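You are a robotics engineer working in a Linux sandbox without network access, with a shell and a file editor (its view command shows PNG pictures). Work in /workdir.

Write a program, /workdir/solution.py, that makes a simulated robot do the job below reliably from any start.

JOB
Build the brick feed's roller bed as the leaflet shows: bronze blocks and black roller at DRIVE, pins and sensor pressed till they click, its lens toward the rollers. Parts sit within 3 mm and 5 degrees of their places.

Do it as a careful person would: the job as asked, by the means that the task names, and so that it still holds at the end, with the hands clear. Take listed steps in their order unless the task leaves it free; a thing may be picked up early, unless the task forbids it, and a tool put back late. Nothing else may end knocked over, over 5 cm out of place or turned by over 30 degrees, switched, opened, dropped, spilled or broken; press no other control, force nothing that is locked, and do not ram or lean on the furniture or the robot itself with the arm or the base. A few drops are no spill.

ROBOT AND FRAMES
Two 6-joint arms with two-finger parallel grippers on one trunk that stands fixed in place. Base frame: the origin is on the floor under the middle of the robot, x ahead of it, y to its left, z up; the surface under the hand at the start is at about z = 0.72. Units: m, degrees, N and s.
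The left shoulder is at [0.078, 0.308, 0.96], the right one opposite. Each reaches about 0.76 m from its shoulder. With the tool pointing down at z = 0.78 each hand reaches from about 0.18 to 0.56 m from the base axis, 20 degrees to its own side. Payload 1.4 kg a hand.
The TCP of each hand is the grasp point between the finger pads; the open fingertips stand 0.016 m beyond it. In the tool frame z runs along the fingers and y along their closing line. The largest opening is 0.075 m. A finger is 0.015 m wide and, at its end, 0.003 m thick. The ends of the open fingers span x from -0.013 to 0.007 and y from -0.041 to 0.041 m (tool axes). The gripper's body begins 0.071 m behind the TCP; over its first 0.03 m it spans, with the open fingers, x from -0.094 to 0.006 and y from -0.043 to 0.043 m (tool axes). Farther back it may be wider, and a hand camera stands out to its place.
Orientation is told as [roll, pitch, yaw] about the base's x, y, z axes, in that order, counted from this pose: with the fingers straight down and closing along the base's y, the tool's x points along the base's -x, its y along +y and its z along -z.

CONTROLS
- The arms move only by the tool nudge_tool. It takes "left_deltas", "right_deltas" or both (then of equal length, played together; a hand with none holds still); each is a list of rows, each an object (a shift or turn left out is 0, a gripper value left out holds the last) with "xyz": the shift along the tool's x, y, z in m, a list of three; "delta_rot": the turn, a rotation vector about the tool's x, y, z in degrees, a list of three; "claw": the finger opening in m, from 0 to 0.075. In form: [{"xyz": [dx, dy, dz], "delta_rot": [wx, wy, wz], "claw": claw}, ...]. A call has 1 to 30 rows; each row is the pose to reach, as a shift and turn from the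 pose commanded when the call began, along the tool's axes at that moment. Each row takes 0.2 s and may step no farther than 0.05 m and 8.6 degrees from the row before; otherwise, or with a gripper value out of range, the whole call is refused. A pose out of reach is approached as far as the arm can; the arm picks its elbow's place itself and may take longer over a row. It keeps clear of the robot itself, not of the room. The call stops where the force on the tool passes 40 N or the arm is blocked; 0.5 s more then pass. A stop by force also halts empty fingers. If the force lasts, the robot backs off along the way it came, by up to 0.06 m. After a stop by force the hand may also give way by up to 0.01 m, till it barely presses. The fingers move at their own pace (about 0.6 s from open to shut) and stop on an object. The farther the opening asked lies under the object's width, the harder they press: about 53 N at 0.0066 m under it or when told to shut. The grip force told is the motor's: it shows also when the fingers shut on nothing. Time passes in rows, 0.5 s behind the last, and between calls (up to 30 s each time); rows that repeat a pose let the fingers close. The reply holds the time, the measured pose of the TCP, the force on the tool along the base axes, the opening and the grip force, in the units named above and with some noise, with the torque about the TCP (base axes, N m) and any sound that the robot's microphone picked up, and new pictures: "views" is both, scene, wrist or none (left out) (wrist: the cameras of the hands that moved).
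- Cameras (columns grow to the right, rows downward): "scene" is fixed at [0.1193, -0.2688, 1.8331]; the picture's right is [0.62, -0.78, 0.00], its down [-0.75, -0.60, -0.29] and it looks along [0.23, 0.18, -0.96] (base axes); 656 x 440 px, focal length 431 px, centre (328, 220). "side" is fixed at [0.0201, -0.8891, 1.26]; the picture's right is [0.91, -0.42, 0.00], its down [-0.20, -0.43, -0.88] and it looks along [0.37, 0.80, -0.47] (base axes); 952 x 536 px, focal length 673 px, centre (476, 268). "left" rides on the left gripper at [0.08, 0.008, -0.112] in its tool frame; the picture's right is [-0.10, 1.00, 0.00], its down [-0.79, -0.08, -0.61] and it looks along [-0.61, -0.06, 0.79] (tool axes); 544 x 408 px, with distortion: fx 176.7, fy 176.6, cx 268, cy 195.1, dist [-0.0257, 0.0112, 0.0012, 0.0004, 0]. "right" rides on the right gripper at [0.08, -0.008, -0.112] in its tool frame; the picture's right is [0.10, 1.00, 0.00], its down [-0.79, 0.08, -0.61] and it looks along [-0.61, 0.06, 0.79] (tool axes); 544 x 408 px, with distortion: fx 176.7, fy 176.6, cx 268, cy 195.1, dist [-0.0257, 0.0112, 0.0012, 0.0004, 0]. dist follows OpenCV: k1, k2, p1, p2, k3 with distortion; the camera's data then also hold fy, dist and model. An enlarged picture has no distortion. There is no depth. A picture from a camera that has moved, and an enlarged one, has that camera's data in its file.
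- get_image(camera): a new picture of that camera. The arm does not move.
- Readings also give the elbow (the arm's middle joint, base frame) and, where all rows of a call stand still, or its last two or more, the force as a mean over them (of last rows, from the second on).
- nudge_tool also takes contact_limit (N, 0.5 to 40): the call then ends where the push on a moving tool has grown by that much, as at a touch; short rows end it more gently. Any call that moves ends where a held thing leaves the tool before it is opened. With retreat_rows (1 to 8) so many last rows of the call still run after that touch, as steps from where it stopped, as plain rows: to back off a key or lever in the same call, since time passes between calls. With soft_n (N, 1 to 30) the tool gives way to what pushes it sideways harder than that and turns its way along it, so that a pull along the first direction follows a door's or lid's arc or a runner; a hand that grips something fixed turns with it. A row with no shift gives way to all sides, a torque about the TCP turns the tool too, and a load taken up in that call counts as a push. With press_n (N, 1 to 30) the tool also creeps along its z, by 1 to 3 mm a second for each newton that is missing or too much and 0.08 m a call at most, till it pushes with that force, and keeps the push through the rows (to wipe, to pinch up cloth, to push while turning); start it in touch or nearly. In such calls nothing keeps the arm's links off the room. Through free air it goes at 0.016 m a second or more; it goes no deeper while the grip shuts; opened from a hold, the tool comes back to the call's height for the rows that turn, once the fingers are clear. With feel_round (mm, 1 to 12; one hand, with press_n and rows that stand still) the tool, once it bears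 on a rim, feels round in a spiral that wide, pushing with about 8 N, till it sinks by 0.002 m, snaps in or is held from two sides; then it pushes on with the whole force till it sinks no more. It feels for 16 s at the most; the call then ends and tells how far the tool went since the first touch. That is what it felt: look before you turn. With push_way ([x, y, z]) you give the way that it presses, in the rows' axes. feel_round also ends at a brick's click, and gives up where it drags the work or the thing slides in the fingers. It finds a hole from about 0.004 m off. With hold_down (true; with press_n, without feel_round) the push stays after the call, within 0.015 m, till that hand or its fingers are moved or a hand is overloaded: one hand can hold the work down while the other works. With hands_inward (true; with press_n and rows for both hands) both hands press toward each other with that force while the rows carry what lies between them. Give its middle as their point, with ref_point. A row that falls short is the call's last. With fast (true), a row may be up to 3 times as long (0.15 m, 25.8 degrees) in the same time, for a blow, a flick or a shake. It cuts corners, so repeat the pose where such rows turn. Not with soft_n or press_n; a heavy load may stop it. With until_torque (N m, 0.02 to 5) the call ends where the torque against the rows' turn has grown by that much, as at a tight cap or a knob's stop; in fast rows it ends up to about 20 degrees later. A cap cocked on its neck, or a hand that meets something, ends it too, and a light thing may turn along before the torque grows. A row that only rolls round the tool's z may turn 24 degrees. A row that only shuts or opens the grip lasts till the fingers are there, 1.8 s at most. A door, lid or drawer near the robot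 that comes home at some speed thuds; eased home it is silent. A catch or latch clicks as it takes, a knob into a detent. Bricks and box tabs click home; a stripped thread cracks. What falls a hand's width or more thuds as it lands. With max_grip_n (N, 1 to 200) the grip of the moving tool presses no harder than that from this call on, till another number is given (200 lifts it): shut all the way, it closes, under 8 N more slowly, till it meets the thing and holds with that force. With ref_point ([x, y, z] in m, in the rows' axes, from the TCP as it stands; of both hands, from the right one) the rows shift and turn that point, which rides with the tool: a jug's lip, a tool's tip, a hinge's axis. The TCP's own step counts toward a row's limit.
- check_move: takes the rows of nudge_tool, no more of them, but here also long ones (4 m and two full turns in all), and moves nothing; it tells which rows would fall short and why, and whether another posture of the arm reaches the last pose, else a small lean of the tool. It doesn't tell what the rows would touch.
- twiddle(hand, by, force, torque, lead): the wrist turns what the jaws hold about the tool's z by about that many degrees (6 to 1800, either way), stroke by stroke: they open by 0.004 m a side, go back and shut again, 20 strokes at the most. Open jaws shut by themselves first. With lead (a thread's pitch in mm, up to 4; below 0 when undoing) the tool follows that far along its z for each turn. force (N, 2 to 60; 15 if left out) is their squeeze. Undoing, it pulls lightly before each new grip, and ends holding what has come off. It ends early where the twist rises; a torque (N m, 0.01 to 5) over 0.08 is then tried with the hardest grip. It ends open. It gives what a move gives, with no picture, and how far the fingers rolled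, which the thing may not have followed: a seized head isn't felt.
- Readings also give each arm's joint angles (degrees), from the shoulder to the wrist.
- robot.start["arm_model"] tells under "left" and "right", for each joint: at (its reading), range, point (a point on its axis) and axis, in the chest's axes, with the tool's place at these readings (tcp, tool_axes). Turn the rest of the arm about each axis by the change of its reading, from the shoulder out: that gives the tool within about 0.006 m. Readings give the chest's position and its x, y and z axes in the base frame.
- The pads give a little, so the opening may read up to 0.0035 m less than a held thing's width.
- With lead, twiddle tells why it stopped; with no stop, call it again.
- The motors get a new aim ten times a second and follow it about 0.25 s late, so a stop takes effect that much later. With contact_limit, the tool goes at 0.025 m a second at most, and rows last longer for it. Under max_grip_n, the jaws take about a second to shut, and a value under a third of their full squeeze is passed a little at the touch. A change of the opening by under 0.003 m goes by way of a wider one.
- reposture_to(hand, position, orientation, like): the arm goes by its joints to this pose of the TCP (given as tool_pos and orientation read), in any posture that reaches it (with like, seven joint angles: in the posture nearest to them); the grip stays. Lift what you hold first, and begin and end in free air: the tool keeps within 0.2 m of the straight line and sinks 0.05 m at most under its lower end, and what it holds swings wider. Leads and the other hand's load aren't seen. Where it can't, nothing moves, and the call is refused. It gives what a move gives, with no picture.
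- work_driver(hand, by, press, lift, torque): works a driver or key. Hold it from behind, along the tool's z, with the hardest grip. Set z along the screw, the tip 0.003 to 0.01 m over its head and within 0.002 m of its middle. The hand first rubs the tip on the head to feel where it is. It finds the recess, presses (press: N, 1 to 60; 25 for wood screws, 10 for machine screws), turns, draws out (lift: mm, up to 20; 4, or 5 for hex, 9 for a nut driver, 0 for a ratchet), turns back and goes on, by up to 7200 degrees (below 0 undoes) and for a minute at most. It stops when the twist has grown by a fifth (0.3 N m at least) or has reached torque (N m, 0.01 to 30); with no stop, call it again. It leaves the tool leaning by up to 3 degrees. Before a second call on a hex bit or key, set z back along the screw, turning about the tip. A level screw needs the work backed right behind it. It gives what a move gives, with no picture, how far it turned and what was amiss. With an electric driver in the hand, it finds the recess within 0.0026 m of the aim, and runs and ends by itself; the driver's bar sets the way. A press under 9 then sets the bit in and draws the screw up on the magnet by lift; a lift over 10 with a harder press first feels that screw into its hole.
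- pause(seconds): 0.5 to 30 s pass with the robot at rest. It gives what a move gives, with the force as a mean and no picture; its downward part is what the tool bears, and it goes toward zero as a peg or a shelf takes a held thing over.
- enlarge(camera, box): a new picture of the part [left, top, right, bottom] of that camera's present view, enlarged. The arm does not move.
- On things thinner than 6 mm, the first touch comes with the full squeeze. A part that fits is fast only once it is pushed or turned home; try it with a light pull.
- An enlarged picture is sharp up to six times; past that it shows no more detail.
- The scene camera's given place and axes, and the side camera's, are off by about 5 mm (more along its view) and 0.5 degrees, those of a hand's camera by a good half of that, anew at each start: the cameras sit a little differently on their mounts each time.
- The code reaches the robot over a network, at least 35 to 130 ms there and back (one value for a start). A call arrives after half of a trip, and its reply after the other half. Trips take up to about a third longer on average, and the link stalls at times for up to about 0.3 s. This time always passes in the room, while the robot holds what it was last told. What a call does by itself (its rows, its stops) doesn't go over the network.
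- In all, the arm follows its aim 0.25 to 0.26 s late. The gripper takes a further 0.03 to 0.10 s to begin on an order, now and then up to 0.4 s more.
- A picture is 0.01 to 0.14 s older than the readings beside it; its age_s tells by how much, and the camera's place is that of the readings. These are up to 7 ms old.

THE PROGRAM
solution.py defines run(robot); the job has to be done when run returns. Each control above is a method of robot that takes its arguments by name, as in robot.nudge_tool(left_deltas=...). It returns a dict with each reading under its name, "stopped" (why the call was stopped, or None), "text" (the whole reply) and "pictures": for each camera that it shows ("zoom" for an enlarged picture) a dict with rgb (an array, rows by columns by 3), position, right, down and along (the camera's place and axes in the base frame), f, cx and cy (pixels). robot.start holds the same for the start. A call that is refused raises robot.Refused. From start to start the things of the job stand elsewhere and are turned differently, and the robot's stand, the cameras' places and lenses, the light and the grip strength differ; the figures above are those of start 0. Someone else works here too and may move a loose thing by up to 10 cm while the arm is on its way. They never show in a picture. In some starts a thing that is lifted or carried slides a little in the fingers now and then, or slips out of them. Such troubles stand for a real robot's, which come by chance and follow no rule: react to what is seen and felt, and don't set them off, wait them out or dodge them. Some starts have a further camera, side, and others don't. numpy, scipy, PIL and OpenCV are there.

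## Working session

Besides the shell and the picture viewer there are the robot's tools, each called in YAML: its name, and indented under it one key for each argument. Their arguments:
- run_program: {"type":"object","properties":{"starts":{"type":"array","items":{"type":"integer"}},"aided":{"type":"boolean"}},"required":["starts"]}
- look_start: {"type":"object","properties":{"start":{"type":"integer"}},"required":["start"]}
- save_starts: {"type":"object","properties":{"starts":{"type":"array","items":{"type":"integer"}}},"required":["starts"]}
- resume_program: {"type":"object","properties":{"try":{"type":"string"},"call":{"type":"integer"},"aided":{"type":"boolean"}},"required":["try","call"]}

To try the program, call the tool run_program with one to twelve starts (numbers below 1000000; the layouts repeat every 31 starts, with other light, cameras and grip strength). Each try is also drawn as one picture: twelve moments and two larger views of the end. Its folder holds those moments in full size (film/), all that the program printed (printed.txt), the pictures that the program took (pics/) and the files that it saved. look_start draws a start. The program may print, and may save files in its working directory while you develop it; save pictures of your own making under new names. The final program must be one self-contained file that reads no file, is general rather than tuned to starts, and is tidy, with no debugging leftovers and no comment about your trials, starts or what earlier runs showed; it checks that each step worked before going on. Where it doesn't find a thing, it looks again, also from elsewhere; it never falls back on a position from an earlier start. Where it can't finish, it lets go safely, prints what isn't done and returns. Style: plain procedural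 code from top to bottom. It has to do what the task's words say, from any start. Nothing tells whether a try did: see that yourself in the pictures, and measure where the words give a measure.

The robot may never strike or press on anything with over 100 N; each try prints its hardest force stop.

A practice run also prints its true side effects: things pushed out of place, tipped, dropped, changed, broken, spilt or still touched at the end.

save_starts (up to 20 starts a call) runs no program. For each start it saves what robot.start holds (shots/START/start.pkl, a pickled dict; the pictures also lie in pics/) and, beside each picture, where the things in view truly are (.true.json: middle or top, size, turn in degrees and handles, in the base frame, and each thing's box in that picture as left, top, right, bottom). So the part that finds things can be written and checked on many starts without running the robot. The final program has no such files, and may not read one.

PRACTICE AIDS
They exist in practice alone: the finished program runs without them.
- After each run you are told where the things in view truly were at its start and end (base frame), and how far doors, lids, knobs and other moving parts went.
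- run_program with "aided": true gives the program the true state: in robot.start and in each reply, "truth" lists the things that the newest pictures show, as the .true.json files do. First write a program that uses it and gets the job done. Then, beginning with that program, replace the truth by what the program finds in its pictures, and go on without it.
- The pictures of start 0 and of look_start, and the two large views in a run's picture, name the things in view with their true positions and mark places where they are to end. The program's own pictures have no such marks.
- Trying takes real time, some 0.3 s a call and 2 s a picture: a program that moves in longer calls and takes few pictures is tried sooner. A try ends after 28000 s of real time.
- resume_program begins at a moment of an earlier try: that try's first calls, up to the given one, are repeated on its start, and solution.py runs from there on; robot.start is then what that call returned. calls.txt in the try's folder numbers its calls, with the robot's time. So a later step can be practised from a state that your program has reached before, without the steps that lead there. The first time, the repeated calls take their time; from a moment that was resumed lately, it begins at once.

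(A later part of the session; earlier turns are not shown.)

View /workdir/pics/m0.png

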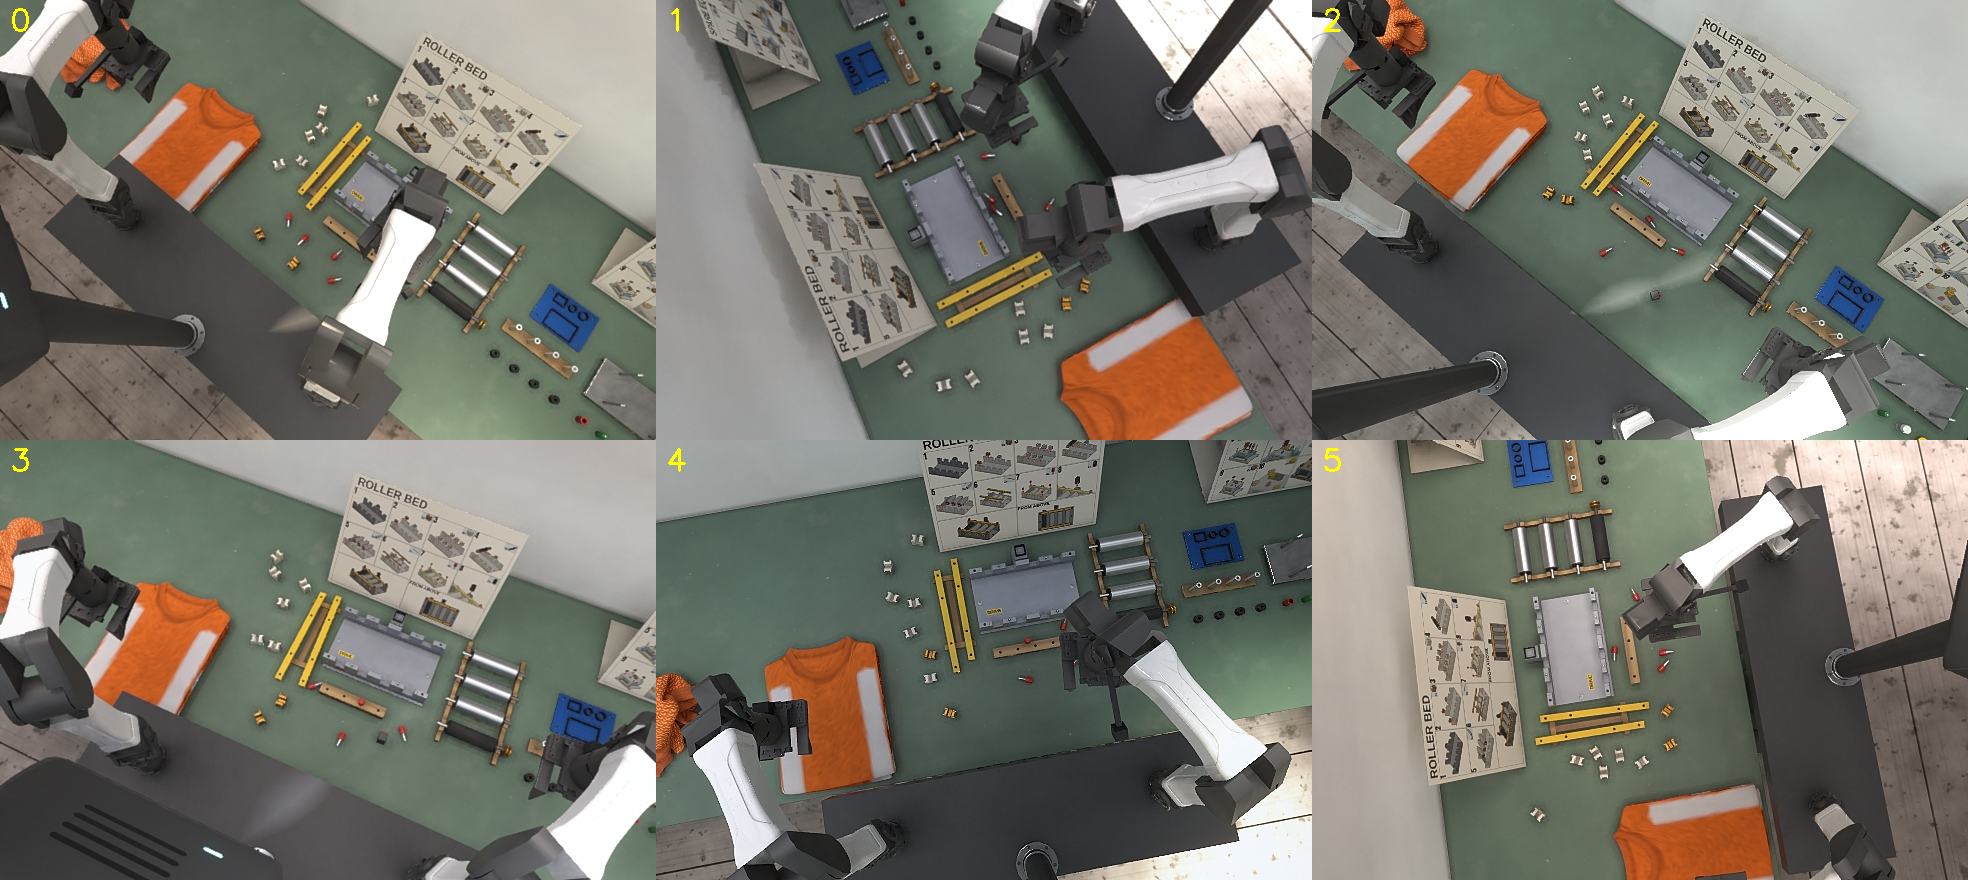

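View /workdir/pics/m6.png

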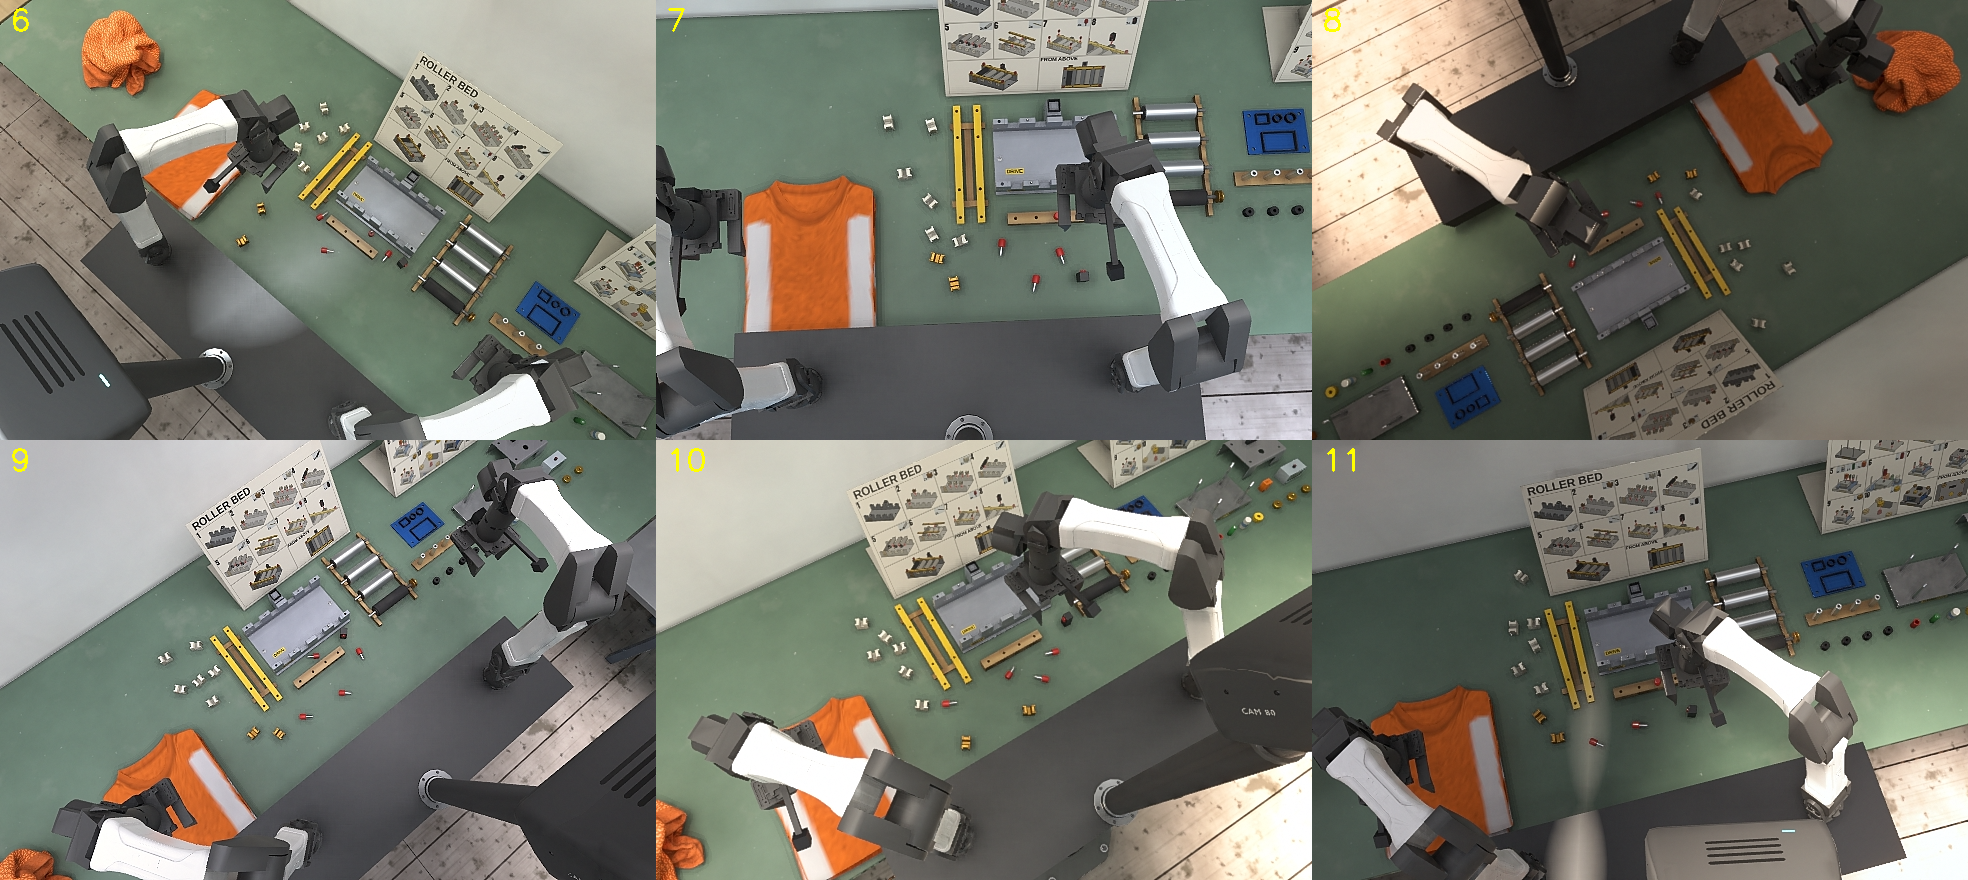

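View /workdir/pics/m12.png

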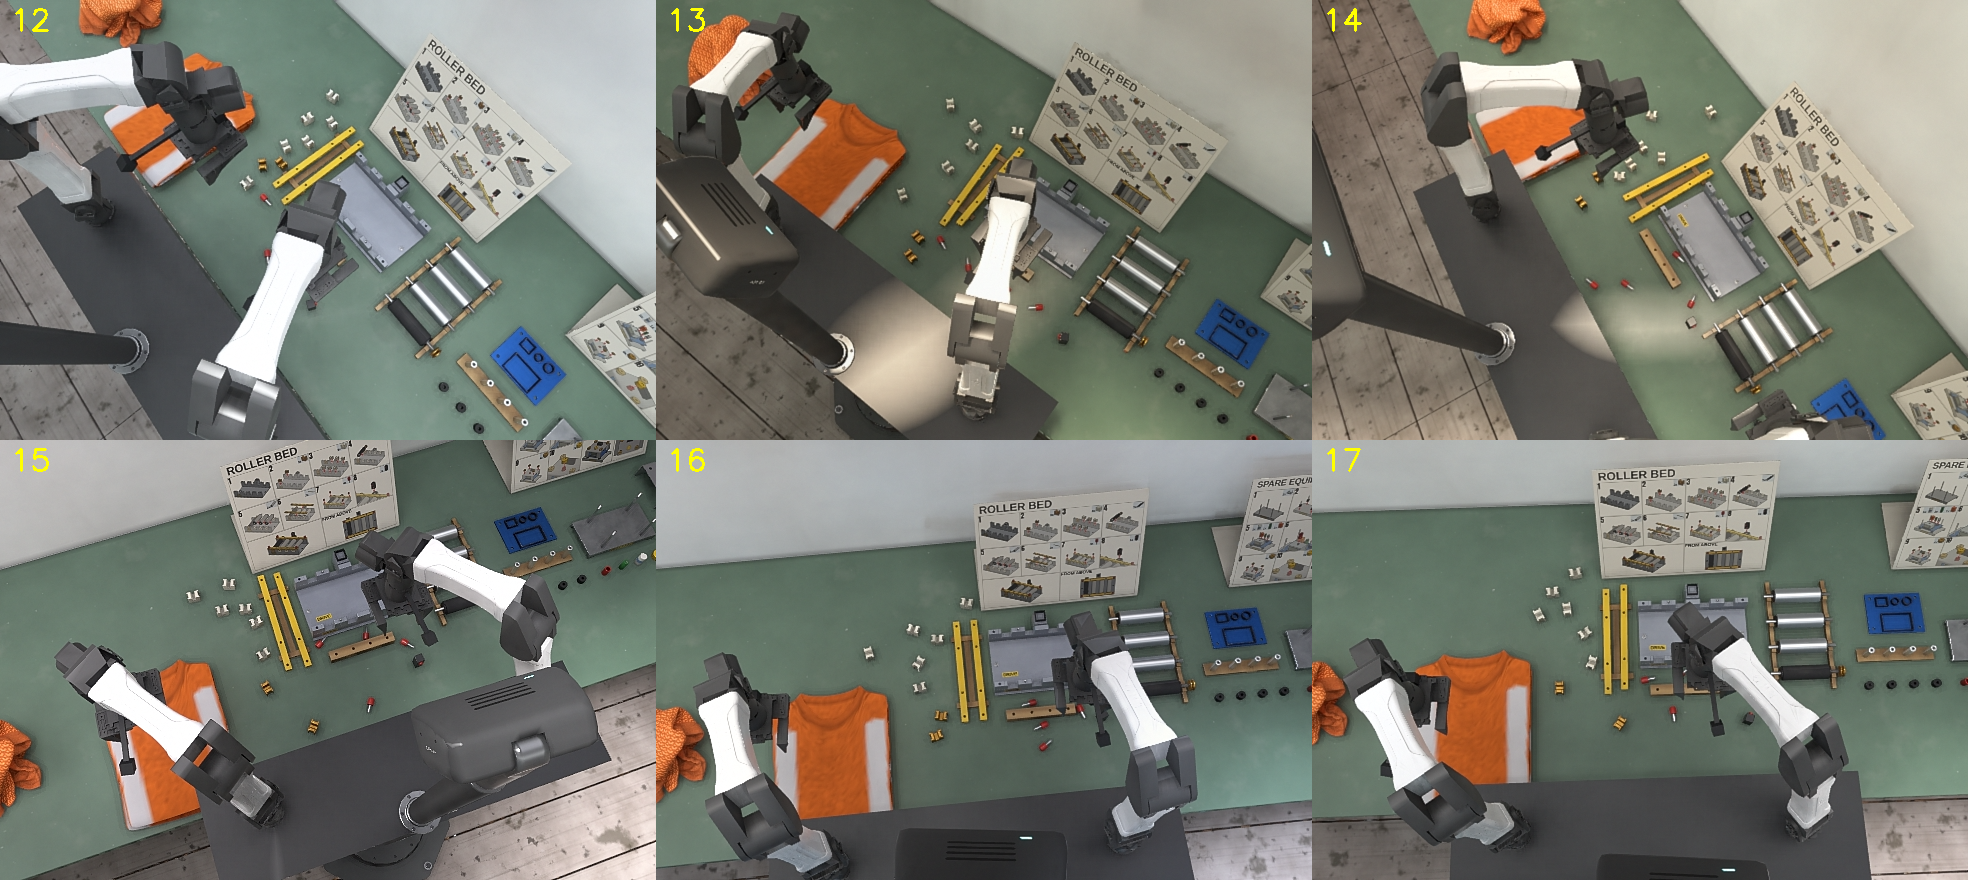

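look_start:
  start: 3

```text
time: 0.0
left_tool_pos: [0.2513, 0.4754, 0.962]
left_orientation: [0.3, -0.2, 0.3]
left_force: [0.9, 0.1, 0.7]
left_ft_torque: [0.03, 0.02, -0.05]
left_width: 0.0748
left_grip_force: 0.1
left_joint angles: [-36.6, 4.5, 0.0, 104.0, 71.1, 90.1, -36.4]
left_elbow: [0.0952, 0.3215, 1.2237]
right_tool_pos: [0.2726, -0.4478, 0.9921]
right_orientation: [-0.6, 0.0, -0.1]
right_force: [-0.6, 0.6, -0.2]
right_ft_torque: [-0.01, 0.03, 0.02]
right_width: 0.075
right_grip_force: 0.1
right_joint angles: [-29.6, 5.0, 0.0, 96.6, 78.1, 90.5, -29.5]
right_elbow: [0.0953, -0.317, 1.224]
chest position: [0.0001, -0.0001, 0.96]
chest axes: [[1.0, -0.0004, 0.0], [0.0004, 1.0, 0.0], [0.0, 0.0, 1.0]]
pictures: runs/002_start3/pics/000_scene.png, runs/002_start3/pics/000_right.png, runs/002_start3/pics/000_left.png, runs/002_start3/pics/000_side.png
```

```bash
cd /workdir; cat > solution.py <<'EOF'
import numpy as np, cv2, pickle
def run(robot):
    print(robot.start.get('truth'))
    print([a for a in dir(robot) if not a.startswith('__')])
    def proj(c,p):
        d=np.array(p)-c['position']; z=d@c['along']
        return c['cx']+c['f']*(d@c['right'])/z, c['cy']+c['f']*(d@c['down'])/z
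    c=robot.start['pictures']['scene']
    boxes=[(330,30,450,140),(410,50,540,160),(320,100,440,200),(400,120,520,210)]
    for b in boxes:
        r=robot.enlarge(camera='scene',box=list(b))
        print(r['text'],{k:(v if k!='rgb' else v.shape) for k,v in r['pictures']['zoom'].items()}, r.get('truth'))
    for b in [(325,150,445,230),(335,200,445,280),(355,170,455,270),(270,140,350,260),(440,200,540,320),(240,90,330,200)]:
        r=robot.enlarge(camera='scene',box=list(b))
    c=robot.start['pictures']['side']
    print(c)
EOF
ls runs/*
```

```text
pics
```

run_program:
  starts: [3]
  aided: true

```text
start 3: the program ran to its end; ended at 1 s after 10 calls; force stops 0; side effects: none; picture: runs/003_start3/film.png
truly, at the start (base frame, m): bronze bearing block middle [0.249, 0.157, 0.733], turned -130.0 degrees; bronze bearing block middle [0.309, 0.127, 0.733], turned 2.0 degrees; nylon bearing block middle [0.433, 0.256, 0.733], turned 109.0 degrees; nylon bearing block middle [0.434, 0.207, 0.733], turned -84.0 degrees; nylon bearing block middle [0.682, 0.32, 0.733], turned -23.0 degrees; nylon bearing block middle [0.556, 0.24, 0.733], turned -79.0 degrees; nylon bearing block middle [0.632, 0.301, 0.733], turned 69.0 degrees; nylon bearing block middle [0.629, 0.21, 0.733], turned 53.0 degrees; drive roller middle [0.41, -0.331, 0.74], turned 180.0 degrees; steel roller middle [0.477, -0.325, 0.74], turned 180.0 degrees; steel roller middle [0.543, -0.325, 0.74], turned 180.0 degrees; steel roller middle [0.61, -0.325, 0.74], turned 180.0 degrees; keeper bar middle [0.492, 0.158, 0.733], turned -1.0 degrees; keeper bar middle [0.499, 0.105, 0.733], turned 3.0 degrees; lock pin middle [0.383, 0.068, 0.728], turned 45.0 degrees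; lock pin middle [0.28, -0.043, 0.728], turned 87.0 degrees
truly, at the end (base frame, m): bronze bearing block middle [0.249, 0.157, 0.733], turned -130.0 degrees; bronze bearing block middle [0.309, 0.127, 0.733], turned 2.0 degrees; nylon bearing block middle [0.433, 0.256, 0.733], turned 109.0 degrees; nylon bearing block middle [0.434, 0.207, 0.733], turned -84.0 degrees; nylon bearing block middle [0.682, 0.32, 0.733], turned -23.0 degrees; nylon bearing block middle [0.556, 0.24, 0.733], turned -79.0 degrees; nylon bearing block middle [0.632, 0.301, 0.733], turned 69.0 degrees; nylon bearing block middle [0.629, 0.21, 0.733], turned 53.0 degrees; drive roller middle [0.41, -0.331, 0.74], turned 180.0 degrees; steel roller middle [0.477, -0.325, 0.74], turned 180.0 degrees; steel roller middle [0.543, -0.325, 0.74], turned 180.0 degrees; steel roller middle [0.61, -0.325, 0.74], turned 180.0 degrees; keeper bar middle [0.492, 0.158, 0.733], turned -1.0 degrees; keeper bar middle [0.499, 0.105, 0.733], turned 3.0 degrees; lock pin middle [0.383, 0.068, 0.728], turned 45.0 degrees; lock pin middle [0.28, -0.043, 0.728], turned 87.0 degrees
'size': [0.03, 0.018, 0.026], 'yaw': 53.0, 'tilt': 0, 'foot_top_z': [0.72, 0.746]}, {'name': 'drive roller', 'centre': [0.41, -0.331, 0.74], 'size': [0.036, 0.178, 0.036], 'yaw': 180.0, 'tilt': 9, 'foot_top_z': [0.719, 0.761]}, {'name': 'steel roller', 'centre': [0.477, -0.325, 0.74], 'size': [0.036, 0.166, 0.036], 'yaw': 180.0, 'tilt': 9, 'foot_top_z': [0.719, 0.761]}, {'name': 'steel roller', 'centre': [0.543, -0.325, 0.74], 'size': [0.036, 0.166, 0.036], 'yaw': 180.0, 'tilt': 9, 'foot_top_z': [0.719, 0.761]}, {'name': 'steel roller', 'centre': [0.61, -0.325, 0.74], 'size': [0.036, 0.166, 0.036], 'yaw': 180.0, 'tilt': 9, 'foot_top_z':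 [0.719, 0.761]}, {'name': 'keeper bar', 'centre': [0.492, 0.158, 0.733], 'size': [0.27, 0.016, 0.01], 'yaw': -1.0, 'tilt': 0, 'foot_top_z': [0.728, 0.738]}, {'name': 'keeper bar', 'centre': [0.499, 0.105, 0.733], 'size': [0.27, 0.016, 0.01], 'yaw': 3.0, 'tilt': 0, 'foot_top_z': [0.728, 0.738]}, {'name': 'lock pin', 'centre': [0.383, 0.068, 0.728], 'size': [0.016, 0.016, 0.037], 'yaw': 45.0, 'tilt': 90, 'foot_top_z': [0.719, 0.737]}, {'name': 'lock pin', 'centre': [0.28, -0.043, 0.728], 'size': [0.016, 0.016, 0.037], 'yaw': 87.0, 'tilt': 90, 'foot_top_z': [0.72, 0.736]}]
{'position': array([0.7391, 0.8388, 1.2361]), 'right': array([-0.8795,  0.4758,  0.    ]), 'down': array([ 0.2203,  0.4072, -0.8864]), 'along': array([-0.4218, -0.7796, -0.463 ]), 'f': 623.2, 'cx': 476.0, 'cy': 268.0, 'age_s': 0.05, 'rgb': array([[[179, 175, 169],
        [178, 173, 169],
        [179, 174, 170],
        ...,
        [166, 202, 215],
        [165, 202, 214],
        [166, 203, 214]],

       [[178, 173, 168],
        [178, 173, 168],
        [178, 173, 168],
        ...,
        [165, 203, 215],
        [164, 202, 214],
        [164, 201, 213]],

       [[178, 173, 168],
        [178, 172, 167],
        [178, 172, 168],
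        ...,
        [164, 202, 214],
        [162, 200, 213],
        [163, 201, 212]],

       ...,

       [[184, 183, 179],
        [184, 182, 179],
        [183, 182, 178],
        ...,
        [106, 123, 107],
        [105, 123, 107],
        [104, 122, 106]],

       [[186, 183, 180],
        [181, 180, 177],
        [182, 182, 178],
        ...,
        [104, 122, 106],
        [105, 123, 107],
        [104, 121, 106]],

       [[183, 181, 178],
        [181, 180, 177],
        [182, 182, 178],
        ...,
        [105, 122, 105],
        [105, 121, 106],
        [106, 122, 107]]], shape=(536, 952, 3), dtype=uint8)}
```

```bash
cd /workdir; ls -R runs/003_start3; cat runs/003_start3/calls.txt; cut -c1-600 runs/003_start3/printed.txt | head -40 | grep -v "^left\|^right" | head -20; cat runs/003_start3/pics/001*.json
```

```text
runs/003_start3:
calls.txt
film
film.png
pics
printed.txt
solution.py

runs/003_start3/film:
00_0s.png
01_0s.png
02_0s.png
03_0s.png
04_0s.png
05_0s.png
06_1s.png
07_1s.png
08_1s.png
09_1s.png
10_1s.png
11_1s.png

runs/003_start3/pics:
000_left.json
000_left.png
000_right.json
000_right.png
000_scene.json
000_scene.png
000_side.json
000_side.png
001_zoom.json
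001_zoom.png
002_zoom.json
002_zoom.png
003_zoom.json
003_zoom.png
004_zoom.json
004_zoom.png
005_zoom.json
005_zoom.png
006_zoom.json
006_zoom.png
007_zoom.json
007_zoom.png
008_zoom.json
008_zoom.png
009_zoom.json
009_zoom.png
010_zoom.json
010_zoom.png
1 0.1 s enlarge
2 0.1 s enlarge
3 0.2 s enlarge
4 0.2 s enlarge
5 0.3 s enlarge
6 0.3 s enlarge
7 0.4 s enlarge
8 0.4 s enlarge
9 0.5 s enlarge
10 0.5 s enlarge
[{'name': 'bronze bearing block', 'centre': [0.249, 0.157, 0.733], 'size': [0.03, 0.018, 0.026], 'yaw': -130.0, 'tilt': 0, 'foot_top_z': [0.72, 0.746]}, {'name': 'bronze bearing block', 'centre': [0.309, 0.127, 0.733], 'size': [0.03, 0.018, 0.026], 'yaw': 2.0, 'tilt': 0, 'foot_top_z': [0.72, 0.746]}, {'name': 'nylon bearing block', 'centre': [0.433, 0.256, 0.733], 'size': [0.03, 0.018, 0.026], 'yaw': 109.0, 'tilt': 0, 'foot_top_z': [0.72, 0.746]}, {'name': 'nylon bearing block', 'centre': [0.434, 0.207, 0.733], 'size': [0.03, 0.018, 0.026], 'yaw': -84.0, 'tilt': 0, 'foot_top_z': [0.72, 0.746]}
['Refused', '_answer', '_n', 'start']
4.00 times; it has an f, cx and cy of its own {'position': array([ 0.0623, -0.1059,  1.8242]), 'right': array([ 0.3963, -0.9181,  0.    ]), 'down': array([-0.8545, -0.3689, -0.3656]), 'along': array([ 0.3357,  0.1449, -0.9308]), 'f': 1828.8, 'cx': 80.0, 'cy': 760.0, 'age_s': 0.031, 'rgb': (440, 656, 3)} [{'name': 'bronze bearing block', 'centre': [0.249, 0.157, 0.733], 'size': [0.03, 0.018, 0.026], 'yaw': -130.0, 'tilt': 0, 'foot_top_z': [0.72, 0.746]}, {'name': 'bronze bearing block', 'centre': [0.309, 0.127, 0.733], 'size': [0.03, 0.018, 0.026], 'yaw': 2.0, 'tilt': 0, 'foot_top_z': [0.72, 0.
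4.00 times; it has an f, cx and cy of its own {'position': array([ 0.0623, -0.1059,  1.8242]), 'right': array([ 0.3963, -0.9181,  0.    ]), 'down': array([-0.8545, -0.3689, -0.3656]), 'along': array([ 0.3357,  0.1449, -0.9308]), 'f': 1828.8, 'cx': -260.0, 'cy': 680.0, 'age_s': 0.025, 'rgb': (440, 656, 3)} [{'name': 'bronze bearing block', 'centre': [0.249, 0.157, 0.733], 'size': [0.03, 0.018, 0.026], 'yaw': -130.0, 'tilt': 0, 'foot_top_z': [0.72, 0.746]}, {'name': 'bronze bearing block', 'centre': [0.309, 0.127, 0.733], 'size': [0.03, 0.018, 0.026], 'yaw': 2.0, 'tilt': 0, 'foot_top_z': [0.72, 
4.40 times; it has an f, cx and cy of its own {'position': array([ 0.0623, -0.1059,  1.8242]), 'right': array([ 0.3963, -0.9181,  0.    ]), 'down': array([-0.8545, -0.3689, -0.3656]), 'along': array([ 0.3357,  0.1449, -0.9308]), 'f': 2011.7, 'cx': 99.2, 'cy': 528.0, 'age_s': 0.028, 'rgb': (440, 656, 3)} [{'name': 'bronze bearing block', 'centre': [0.249, 0.157, 0.733], 'size': [0.03, 0.018, 0.026], 'yaw': -130.0, 'tilt': 0, 'foot_top_z': [0.72, 0.746]}, {'name': 'bronze bearing block', 'centre': [0.309, 0.127, 0.733], 'size': [0.03, 0.018, 0.026], 'yaw': 2.0, 'tilt': 0, 'foot_top_z': [0.72, 0.
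4.89 times; it has an f, cx and cy of its own {'position': array([ 0.0623, -0.1059,  1.8242]), 'right': array([ 0.3963, -0.9181,  0.    ]), 'down': array([-0.8545, -0.3689, -0.3656]), 'along': array([ 0.3357,  0.1449, -0.9308]), 'f': 2235.2, 'cx': -317.3, 'cy': 488.9, 'age_s': 0.035, 'rgb': (440, 656, 3)} [{'name': 'bronze bearing block', 'centre': [0.249, 0.157, 0.733], 'size': [0.03, 0.018, 0.026], 'yaw': -130.0, 'tilt': 0, 'foot_top_z': [0.72, 0.746]}, {'name': 'bronze bearing block', 'centre': [0.309, 0.127, 0.733], 'size': [0.03, 0.018, 0.026], 'yaw': 2.0, 'tilt': 0, 'foot_top_z': [0.72, 
{'position': array([0.7391, 0.8388, 1.2361]), 'right': array([-0.8795,  0.4758,  0.    ]), 'down': array([ 0.2203,  0.4072, -0.8864]), 'along': array([-0.4218, -0.7796, -0.463 ]), 'f': 623.2, 'cx': 476.0, 'cy': 268.0, 'age_s': 0.05, 'rgb': array([[[179, 175, 169],
        [178, 173, 169],
        [179, 174, 170],
        ...,
        [166, 202, 215],
        [165, 202, 214],
        [166, 203, 214]],

       [[178, 173, 168],
        [178, 173, 168],
        [178, 173, 168],
        ...,
        [165, 203, 215],
        [164, 202, 214],
{"position": [0.0623, -0.1059, 1.8242], "right": [0.3963, -0.9181, 0.0], "down": [-0.8545, -0.3689, -0.3656], "along": [0.3357, 0.1449, -0.9308], "f": 1828.8, "cx": 80.0, "cy": 760.0, "age_s": 0.031}
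```

```bash
cd /workdir; cat > mont.py <<'EOF'
import sys,cv2,numpy as np
def mont(files,out,cols=3,scale=1.0):
    ims=[cv2.imread(f) if isinstance(f,str) else f for f in files]
    h=max(i.shape[0] for i in ims); w=max(i.shape[1] for i in ims)
    o=[]
    for f,i in zip(files,ims):
        c=np.zeros((h,w,3),np.uint8); c[:i.shape[0],:i.shape[1]]=i
        if isinstance(f,str): cv2.putText(c,f.split('/')[-1][:-4],(4,14),0,0.5,(0,255,255),1)
        o.append(c)
    while len(o)%cols: o.append(o[0]*0)
    m=np.vstack([np.hstack(o[k:k+cols]) for k in range(0,len(o),cols)])
    if scale!=1: m=cv2.resize(m,None,fx=scale,fy=scale,interpolation=cv2.INTER_AREA if scale<1 else cv2.INTER_CUBIC)
    cv2.imwrite(out,m)
if __name__=='__main__':
    mont(sys.argv[4:],sys.argv[1],int(sys.argv[2]),float(sys.argv[3]))
EOF
python3 mont.py pics/a.png 2 1.4 runs/003_start3/pics/00[1-4]_zoom.png; python3 mont.py pics/b.png 3 1 runs/003_start3/pics/00[5-9]_zoom.png runs/003_start3/pics/010_zoom.png
```

```text
(no output)
```

View /workdir/pics/a.png

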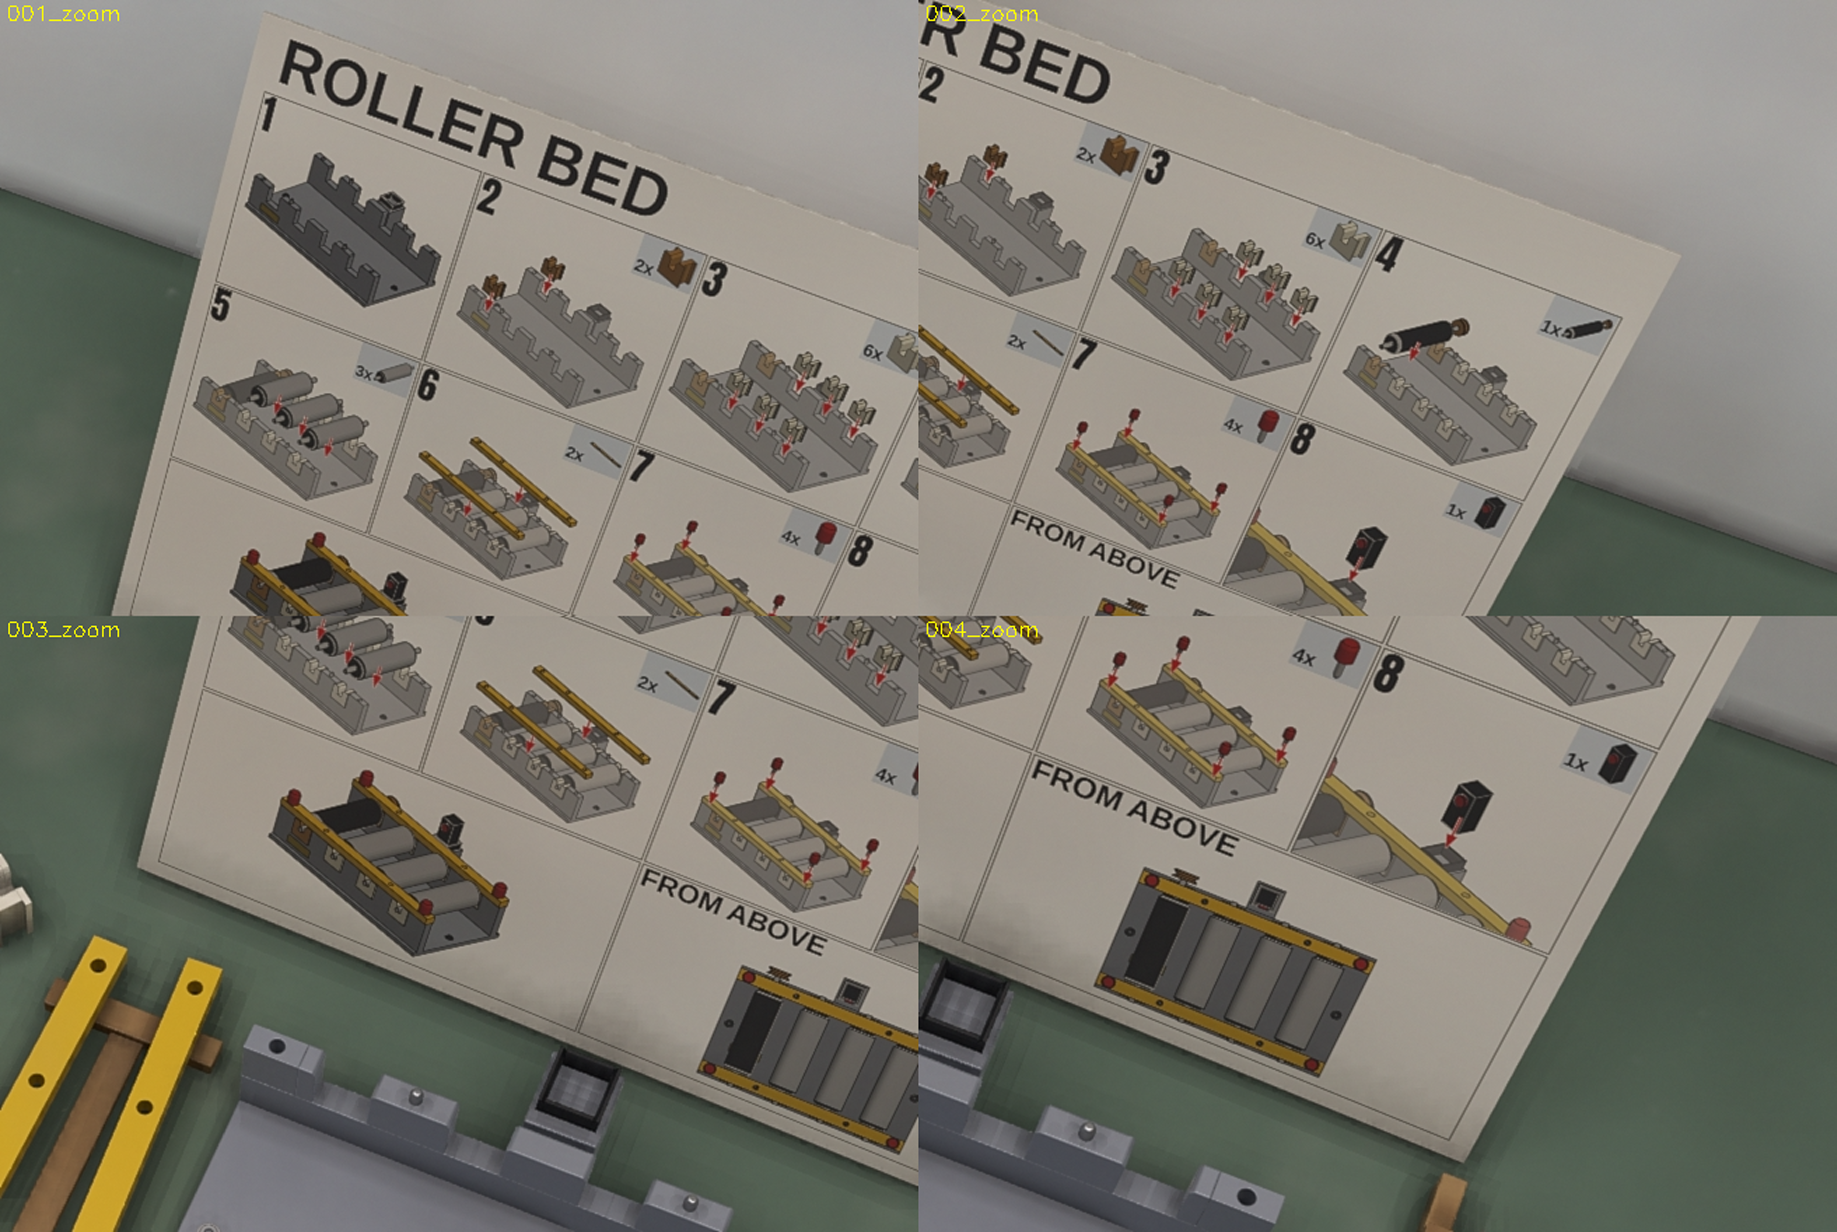

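View /workdir/pics/b.png

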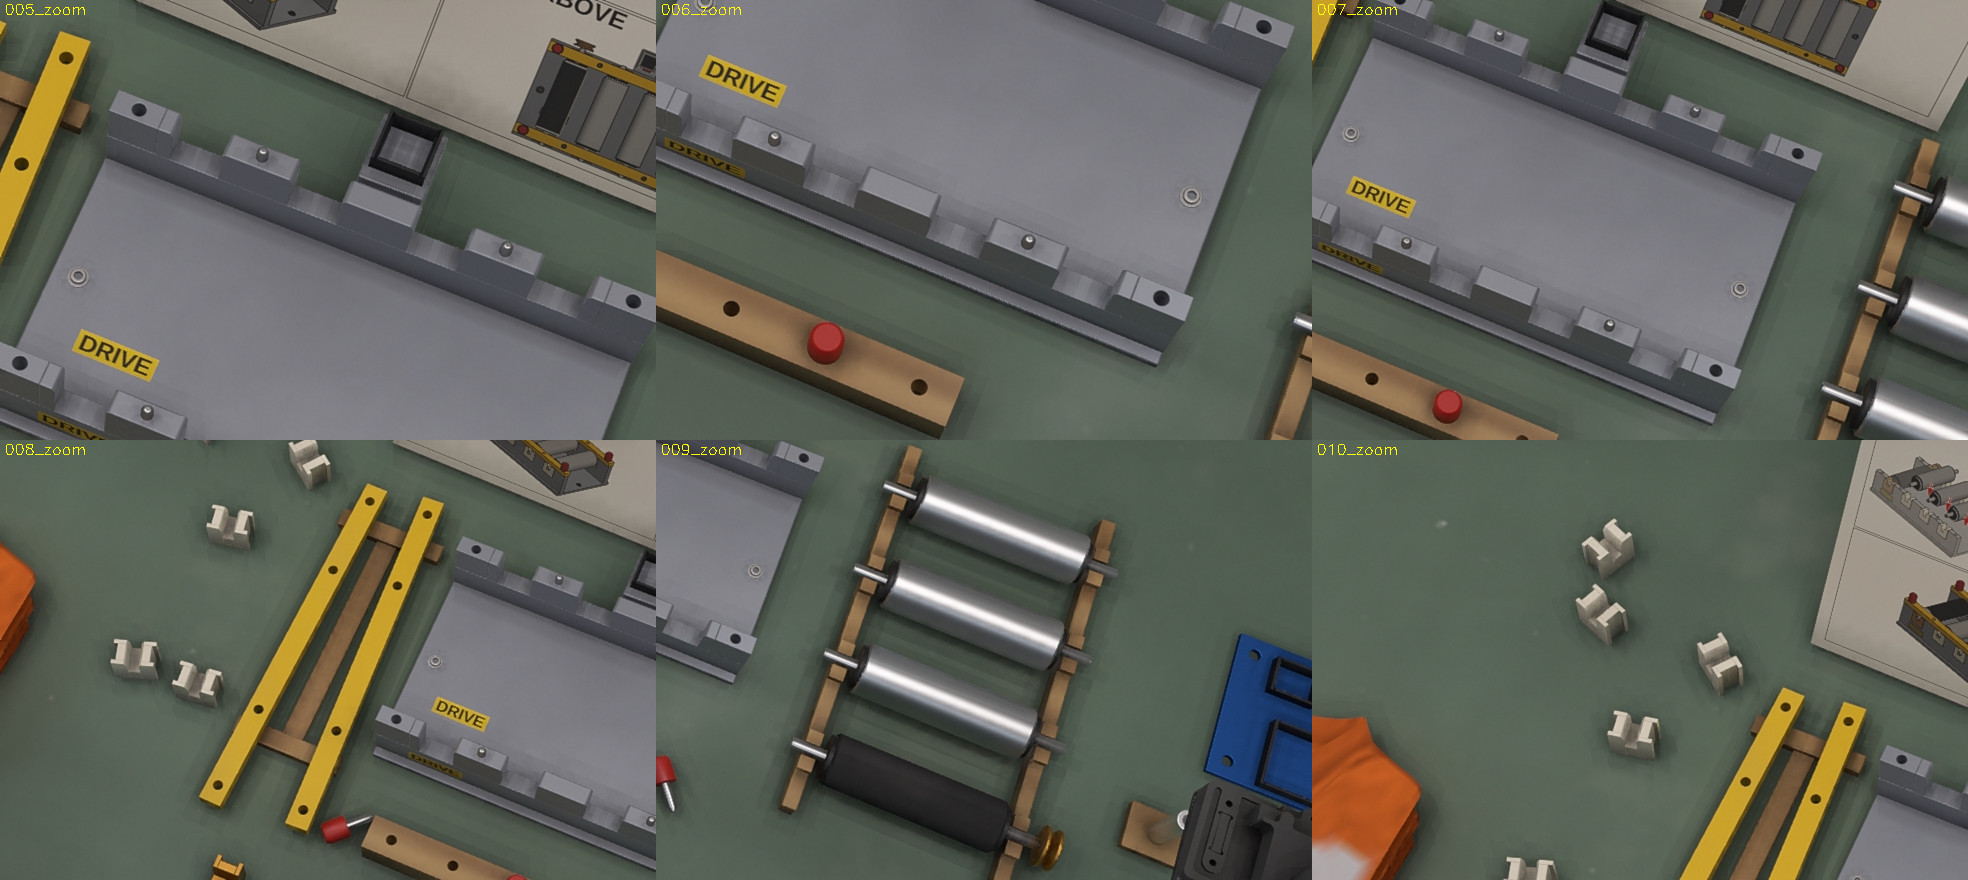

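```bash
cd /workdir; python3 -c "
import pickle,json,numpy as np
for i in range(20):
    th=json.load(open(f'shots/{i}/pics/000_scene.true.json'))['things']
    s=pickle.load(open(f'shots/{i}/start.pkl','rb'))
    g=lambda n:[x for x in th if n in x['name']]
    print(i,'drv',[(x['centre'][:2],x['yaw']) for x in g('drive')],'bars',[(x['centre'][:2],x['yaw']) for x in g('keeper')],'maxblk',max(x['centre'][0] for x in g('block')), 'minblk',min(x['centre'][0] for x in g('block')),list(s['pictures']), s['pictures']['scene']['position'],s['pictures']['scene']['f'], s['pictures']['left']['f'],s['pictures']['side']['position'] if 'side' in s['pictures'] else None)
print(open('shots/0/pics/000_left.true.json').read()[:1500])
"
```

```text
0 drv [([0.41, -0.431], 180.0)] bars [([0.528, 0.055], 1.0), ([0.51, 0.009], 0.0)] maxblk 0.746 minblk 0.237 ['scene', 'right', 'left', 'side'] [ 0.1193 -0.2688  1.8331] 431.3 176.7 [ 0.0201 -0.8891  1.26  ]
1 drv [([0.41, -0.281], 180.0)] bars [([0.51, 0.205], 0.0), ([0.51, 0.159], 0.0)] maxblk 0.768 minblk 0.32 ['scene', 'right', 'left', 'side'] [0.5944 0.2937 1.776 ] 446.3 176.7 [ 0.1775 -1.1809  1.3627]
2 drv [([0.46, -0.331], 180.0)] bars [([0.555, 0.15], 1.0), ([0.56, 0.109], 0.0)] maxblk 0.695 minblk 0.353 ['scene', 'right', 'left', 'side'] [ 0.2158 -0.2002  1.8125] 425.5 176.7 [-0.1592 -1.0962  1.247 ]
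3 drv [([0.41, -0.331], 180.0)] bars [([0.492, 0.158], -1.0), ([0.499, 0.105], 3.0)] maxblk 0.682 minblk 0.249 ['scene', 'right', 'left', 'side'] [ 0.0623 -0.1059  1.8242] 457.2 176.7 [0.7391 0.8388 1.2361]
4 drv [([0.46, -0.381], 180.0)] bars [([0.536, 0.104], 1.0), ([0.56, 0.059], 0.0)] maxblk 0.764 minblk 0.304 ['scene', 'right', 'left', 'side'] [0.261  0.049  1.8689] 452.3 176.7 [ 0.083  -1.2294  1.299 ]
5 drv [([0.46, -0.431], 180.0)] bars [([0.56, 0.055], 0.0), ([0.541, 0.006], -2.0)] maxblk 0.714 minblk 0.363 ['scene', 'right', 'left', 'side'] [0.4333 0.0568 2.24  ] 604.4 176.7 [ 0.0126 -0.8979  1.1631]
6 drv [([0.46, -0.331], 180.0)] bars [([0.56, 0.155], 0.0), ([0.56, 0.109], 0.0)] maxblk 0.697 minblk 0.224 ['scene', 'right', 'left', 'side'] [ 0.1593 -0.1668  1.8917] 419.6 176.7 [-0.0372  1.2018  1.1811]
7 drv [([0.41, -0.481], 180.0)] bars [([0.51, 0.005], 0.0), ([0.51, -0.041], 0.0)] maxblk 0.611 minblk 0.245 ['scene', 'right', 'left', 'side'] [ 0.1786 -0.0275  1.8947] 535.0 176.7 [ 0.1979 -1.0072  1.249 ]
8 drv [([0.41, -0.381], 180.0)] bars [([0.527, 0.105], 1.0), ([0.51, 0.059], 0.0)] maxblk 0.768 minblk 0.287 ['scene', 'right', 'left', 'side'] [ 0.5018 -0.0738  1.8588] 419.0 176.7 [-0.0835 -1.126   1.3248]
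9 drv [([0.41, -0.281], 180.0)] bars [([0.51, 0.205], 0.0), ([0.51, 0.159], 0.0)] maxblk 0.675 minblk 0.302 ['scene', 'right', 'left', 'side'] [0.1527 0.1669 1.8049] 392.5 176.7 [ 0.2037 -0.8773  1.0486]
10 drv [([0.41, -0.331], 180.0)] bars [([0.507, 0.157], 0.0), ([0.496, 0.101], -1.0)] maxblk 0.643 minblk 0.224 ['scene', 'right', 'left', 'side'] [0.0026 0.2697 1.8126] 465.3 176.7 [0.7251 0.9165 1.0565]
11 drv [([0.461, -0.331], -180.0)] bars [([0.552, 0.155], 4.0), ([0.56, 0.109], 0.0)] maxblk 0.794 minblk 0.359 ['scene', 'right', 'left', 'side'] [0.0147 0.0783 2.1275] 604.4 176.7 [ 0.0933 -1.1898  1.1808]
12 drv [([0.46, -0.331], 180.0)] bars [([0.559, 0.152], -1.0), ([0.549, 0.103], 1.0)] maxblk 0.715 minblk 0.374 ['scene', 'right', 'left', 'side'] [ 0.2534 -0.2808  1.7779] 428.6 176.7 [0.0881 0.7336 1.1349]
13 drv [([0.41, -0.431], 180.0)] bars [([0.49, 0.053], 5.0), ([0.517, 0.01], 0.0)] maxblk 0.686 minblk 0.243 ['scene', 'right', 'left', 'side'] [-0.0233 -0.3963  2.1503] 604.4 176.7 [ 0.1234 -0.9547  1.2414]
14 drv [([0.41, -0.281], 180.0)] bars [([0.517, 0.21], 0.0), ([0.5, 0.154], 3.0)] maxblk 0.74 minblk 0.276 ['scene', 'right', 'left', 'side'] [ 0.1784 -0.2469  1.8294] 442.0 176.7 [-0.0787  0.8165  1.1696]
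15 drv [([0.411, -0.331], -180.0)] bars [([0.516, 0.154], -2.0), ([0.51, 0.109], 0.0)] maxblk 0.654 minblk 0.225 ['scene', 'right', 'left', 'side'] [-0.0807  0.2227  2.1622] 604.4 176.7 [ 0.017  -0.827   1.2788]
16 drv [([0.41, -0.481], 180.0)] bars [([0.51, 0.005], 0.0), ([0.51, -0.041], 0.0)] maxblk 0.697 minblk 0.347 ['scene', 'right', 'left', 'side'] [-0.0253 -0.0116  2.1766] 604.4 176.7 [-0.0266 -0.9114  1.2143]
17 drv [([0.41, -0.381], 180.0)] bars [([0.51, 0.105], 0.0), ([0.521, 0.062], -1.0)] maxblk 0.692 minblk 0.303 ['scene', 'right', 'left', 'side'] [0.0798 0.0385 2.1698] 604.4 176.7 [ 0.1981 -0.9193  1.0622]
18 drv [([0.411, -0.281], -180.0)] bars [([0.498, 0.204], -1.0), ([0.515, 0.162], 0.0)] maxblk 0.677 minblk 0.277 ['scene', 'right', 'left', 'side'] [0.3903 0.1548 2.1698] 604.4 176.7 [0.102  0.7998 1.2382]
19 drv [([0.41, -0.281], 180.0)] bars [([0.506, 0.201], 3.0), ([0.491, 0.15], -1.0)] maxblk 0.676 minblk 0.231 ['scene', 'right', 'left', 'side'] [0.5451 0.2577 2.2057] 604.4 176.7 [ 0.0839 -0.9193  1.1486]
{"time_s": 0.0, "things": [{"name": "bronze bearing block", "centre": [0.24, 0.061, 0.733], "size": [0.03, 0.018, 0.026], "yaw": -116.0, "tilt": 0, "foot_top_z": [0.72, 0.746], "box": [-2, 53, 50, 81]}, {"name": "bronze bearing block", "centre": [0.237, -0.058, 0.733], "size": [0.03, 0.018, 0.026], "yaw": -6.0, "tilt": 0, "foot_top_z": [0.72, 0.746]}, {"name": "nylon bearing block", "centre": [0.423, 0.152, 0.733], "size": [0.03, 0.018, 0.026], "yaw": 148.0, "tilt": 0, "foot_top_z": [0.72, 0.746], "box": [135, 156, 151, 175]}, {"name": "nylon bearing block", "centre": [0.468, 0.108, 0.733], "size": [0.03, 0.018, 0.026], "yaw": -89.0, "tilt": 0, "foot_top_z": [0.72, 0.746], "box": [123, 175, 144, 188]}, {"name": "nylon bearing block", "centre": [0.626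, 0.165, 0.733], "size": [0.03, 0.018, 0.026], "yaw": 20.0, "tilt": 0, "foot_top_z": [0.72, 0.746], "box": [171, 214, 181, 224]}, {"name": "nylon bearing block", "centre": [0.542, 0.14, 0.733], "size": [0.03, 0.018, 0.026], "yaw": -119.0, "tilt": 0, "foot_top_z": [0.72, 0.746], "box": [150, 195, 166, 209]}, {"name": "nylon bearing block", "centre": [0.582, 0.13, 0.733], "size": [0.03, 0.018, 0.026], "yaw": 90.0, "tilt": 0, "foot_top_z": [0.72, 0.746], "box": [152, 206, 169, 217]}, {"name": "nylon bearing block", "centre": [0.746, 0.074, 0.733], "size": [0.03, 0.018, 0.026], "yaw": -31.0, "tilt": 0, "foot_top_z": [0.72, 0.746]}, {"name": "drive roller", "centre": [0.41, -0.431, 0.74], "size": [0.036, 0.178, 0.036], "yaw": 180.0, "t
```

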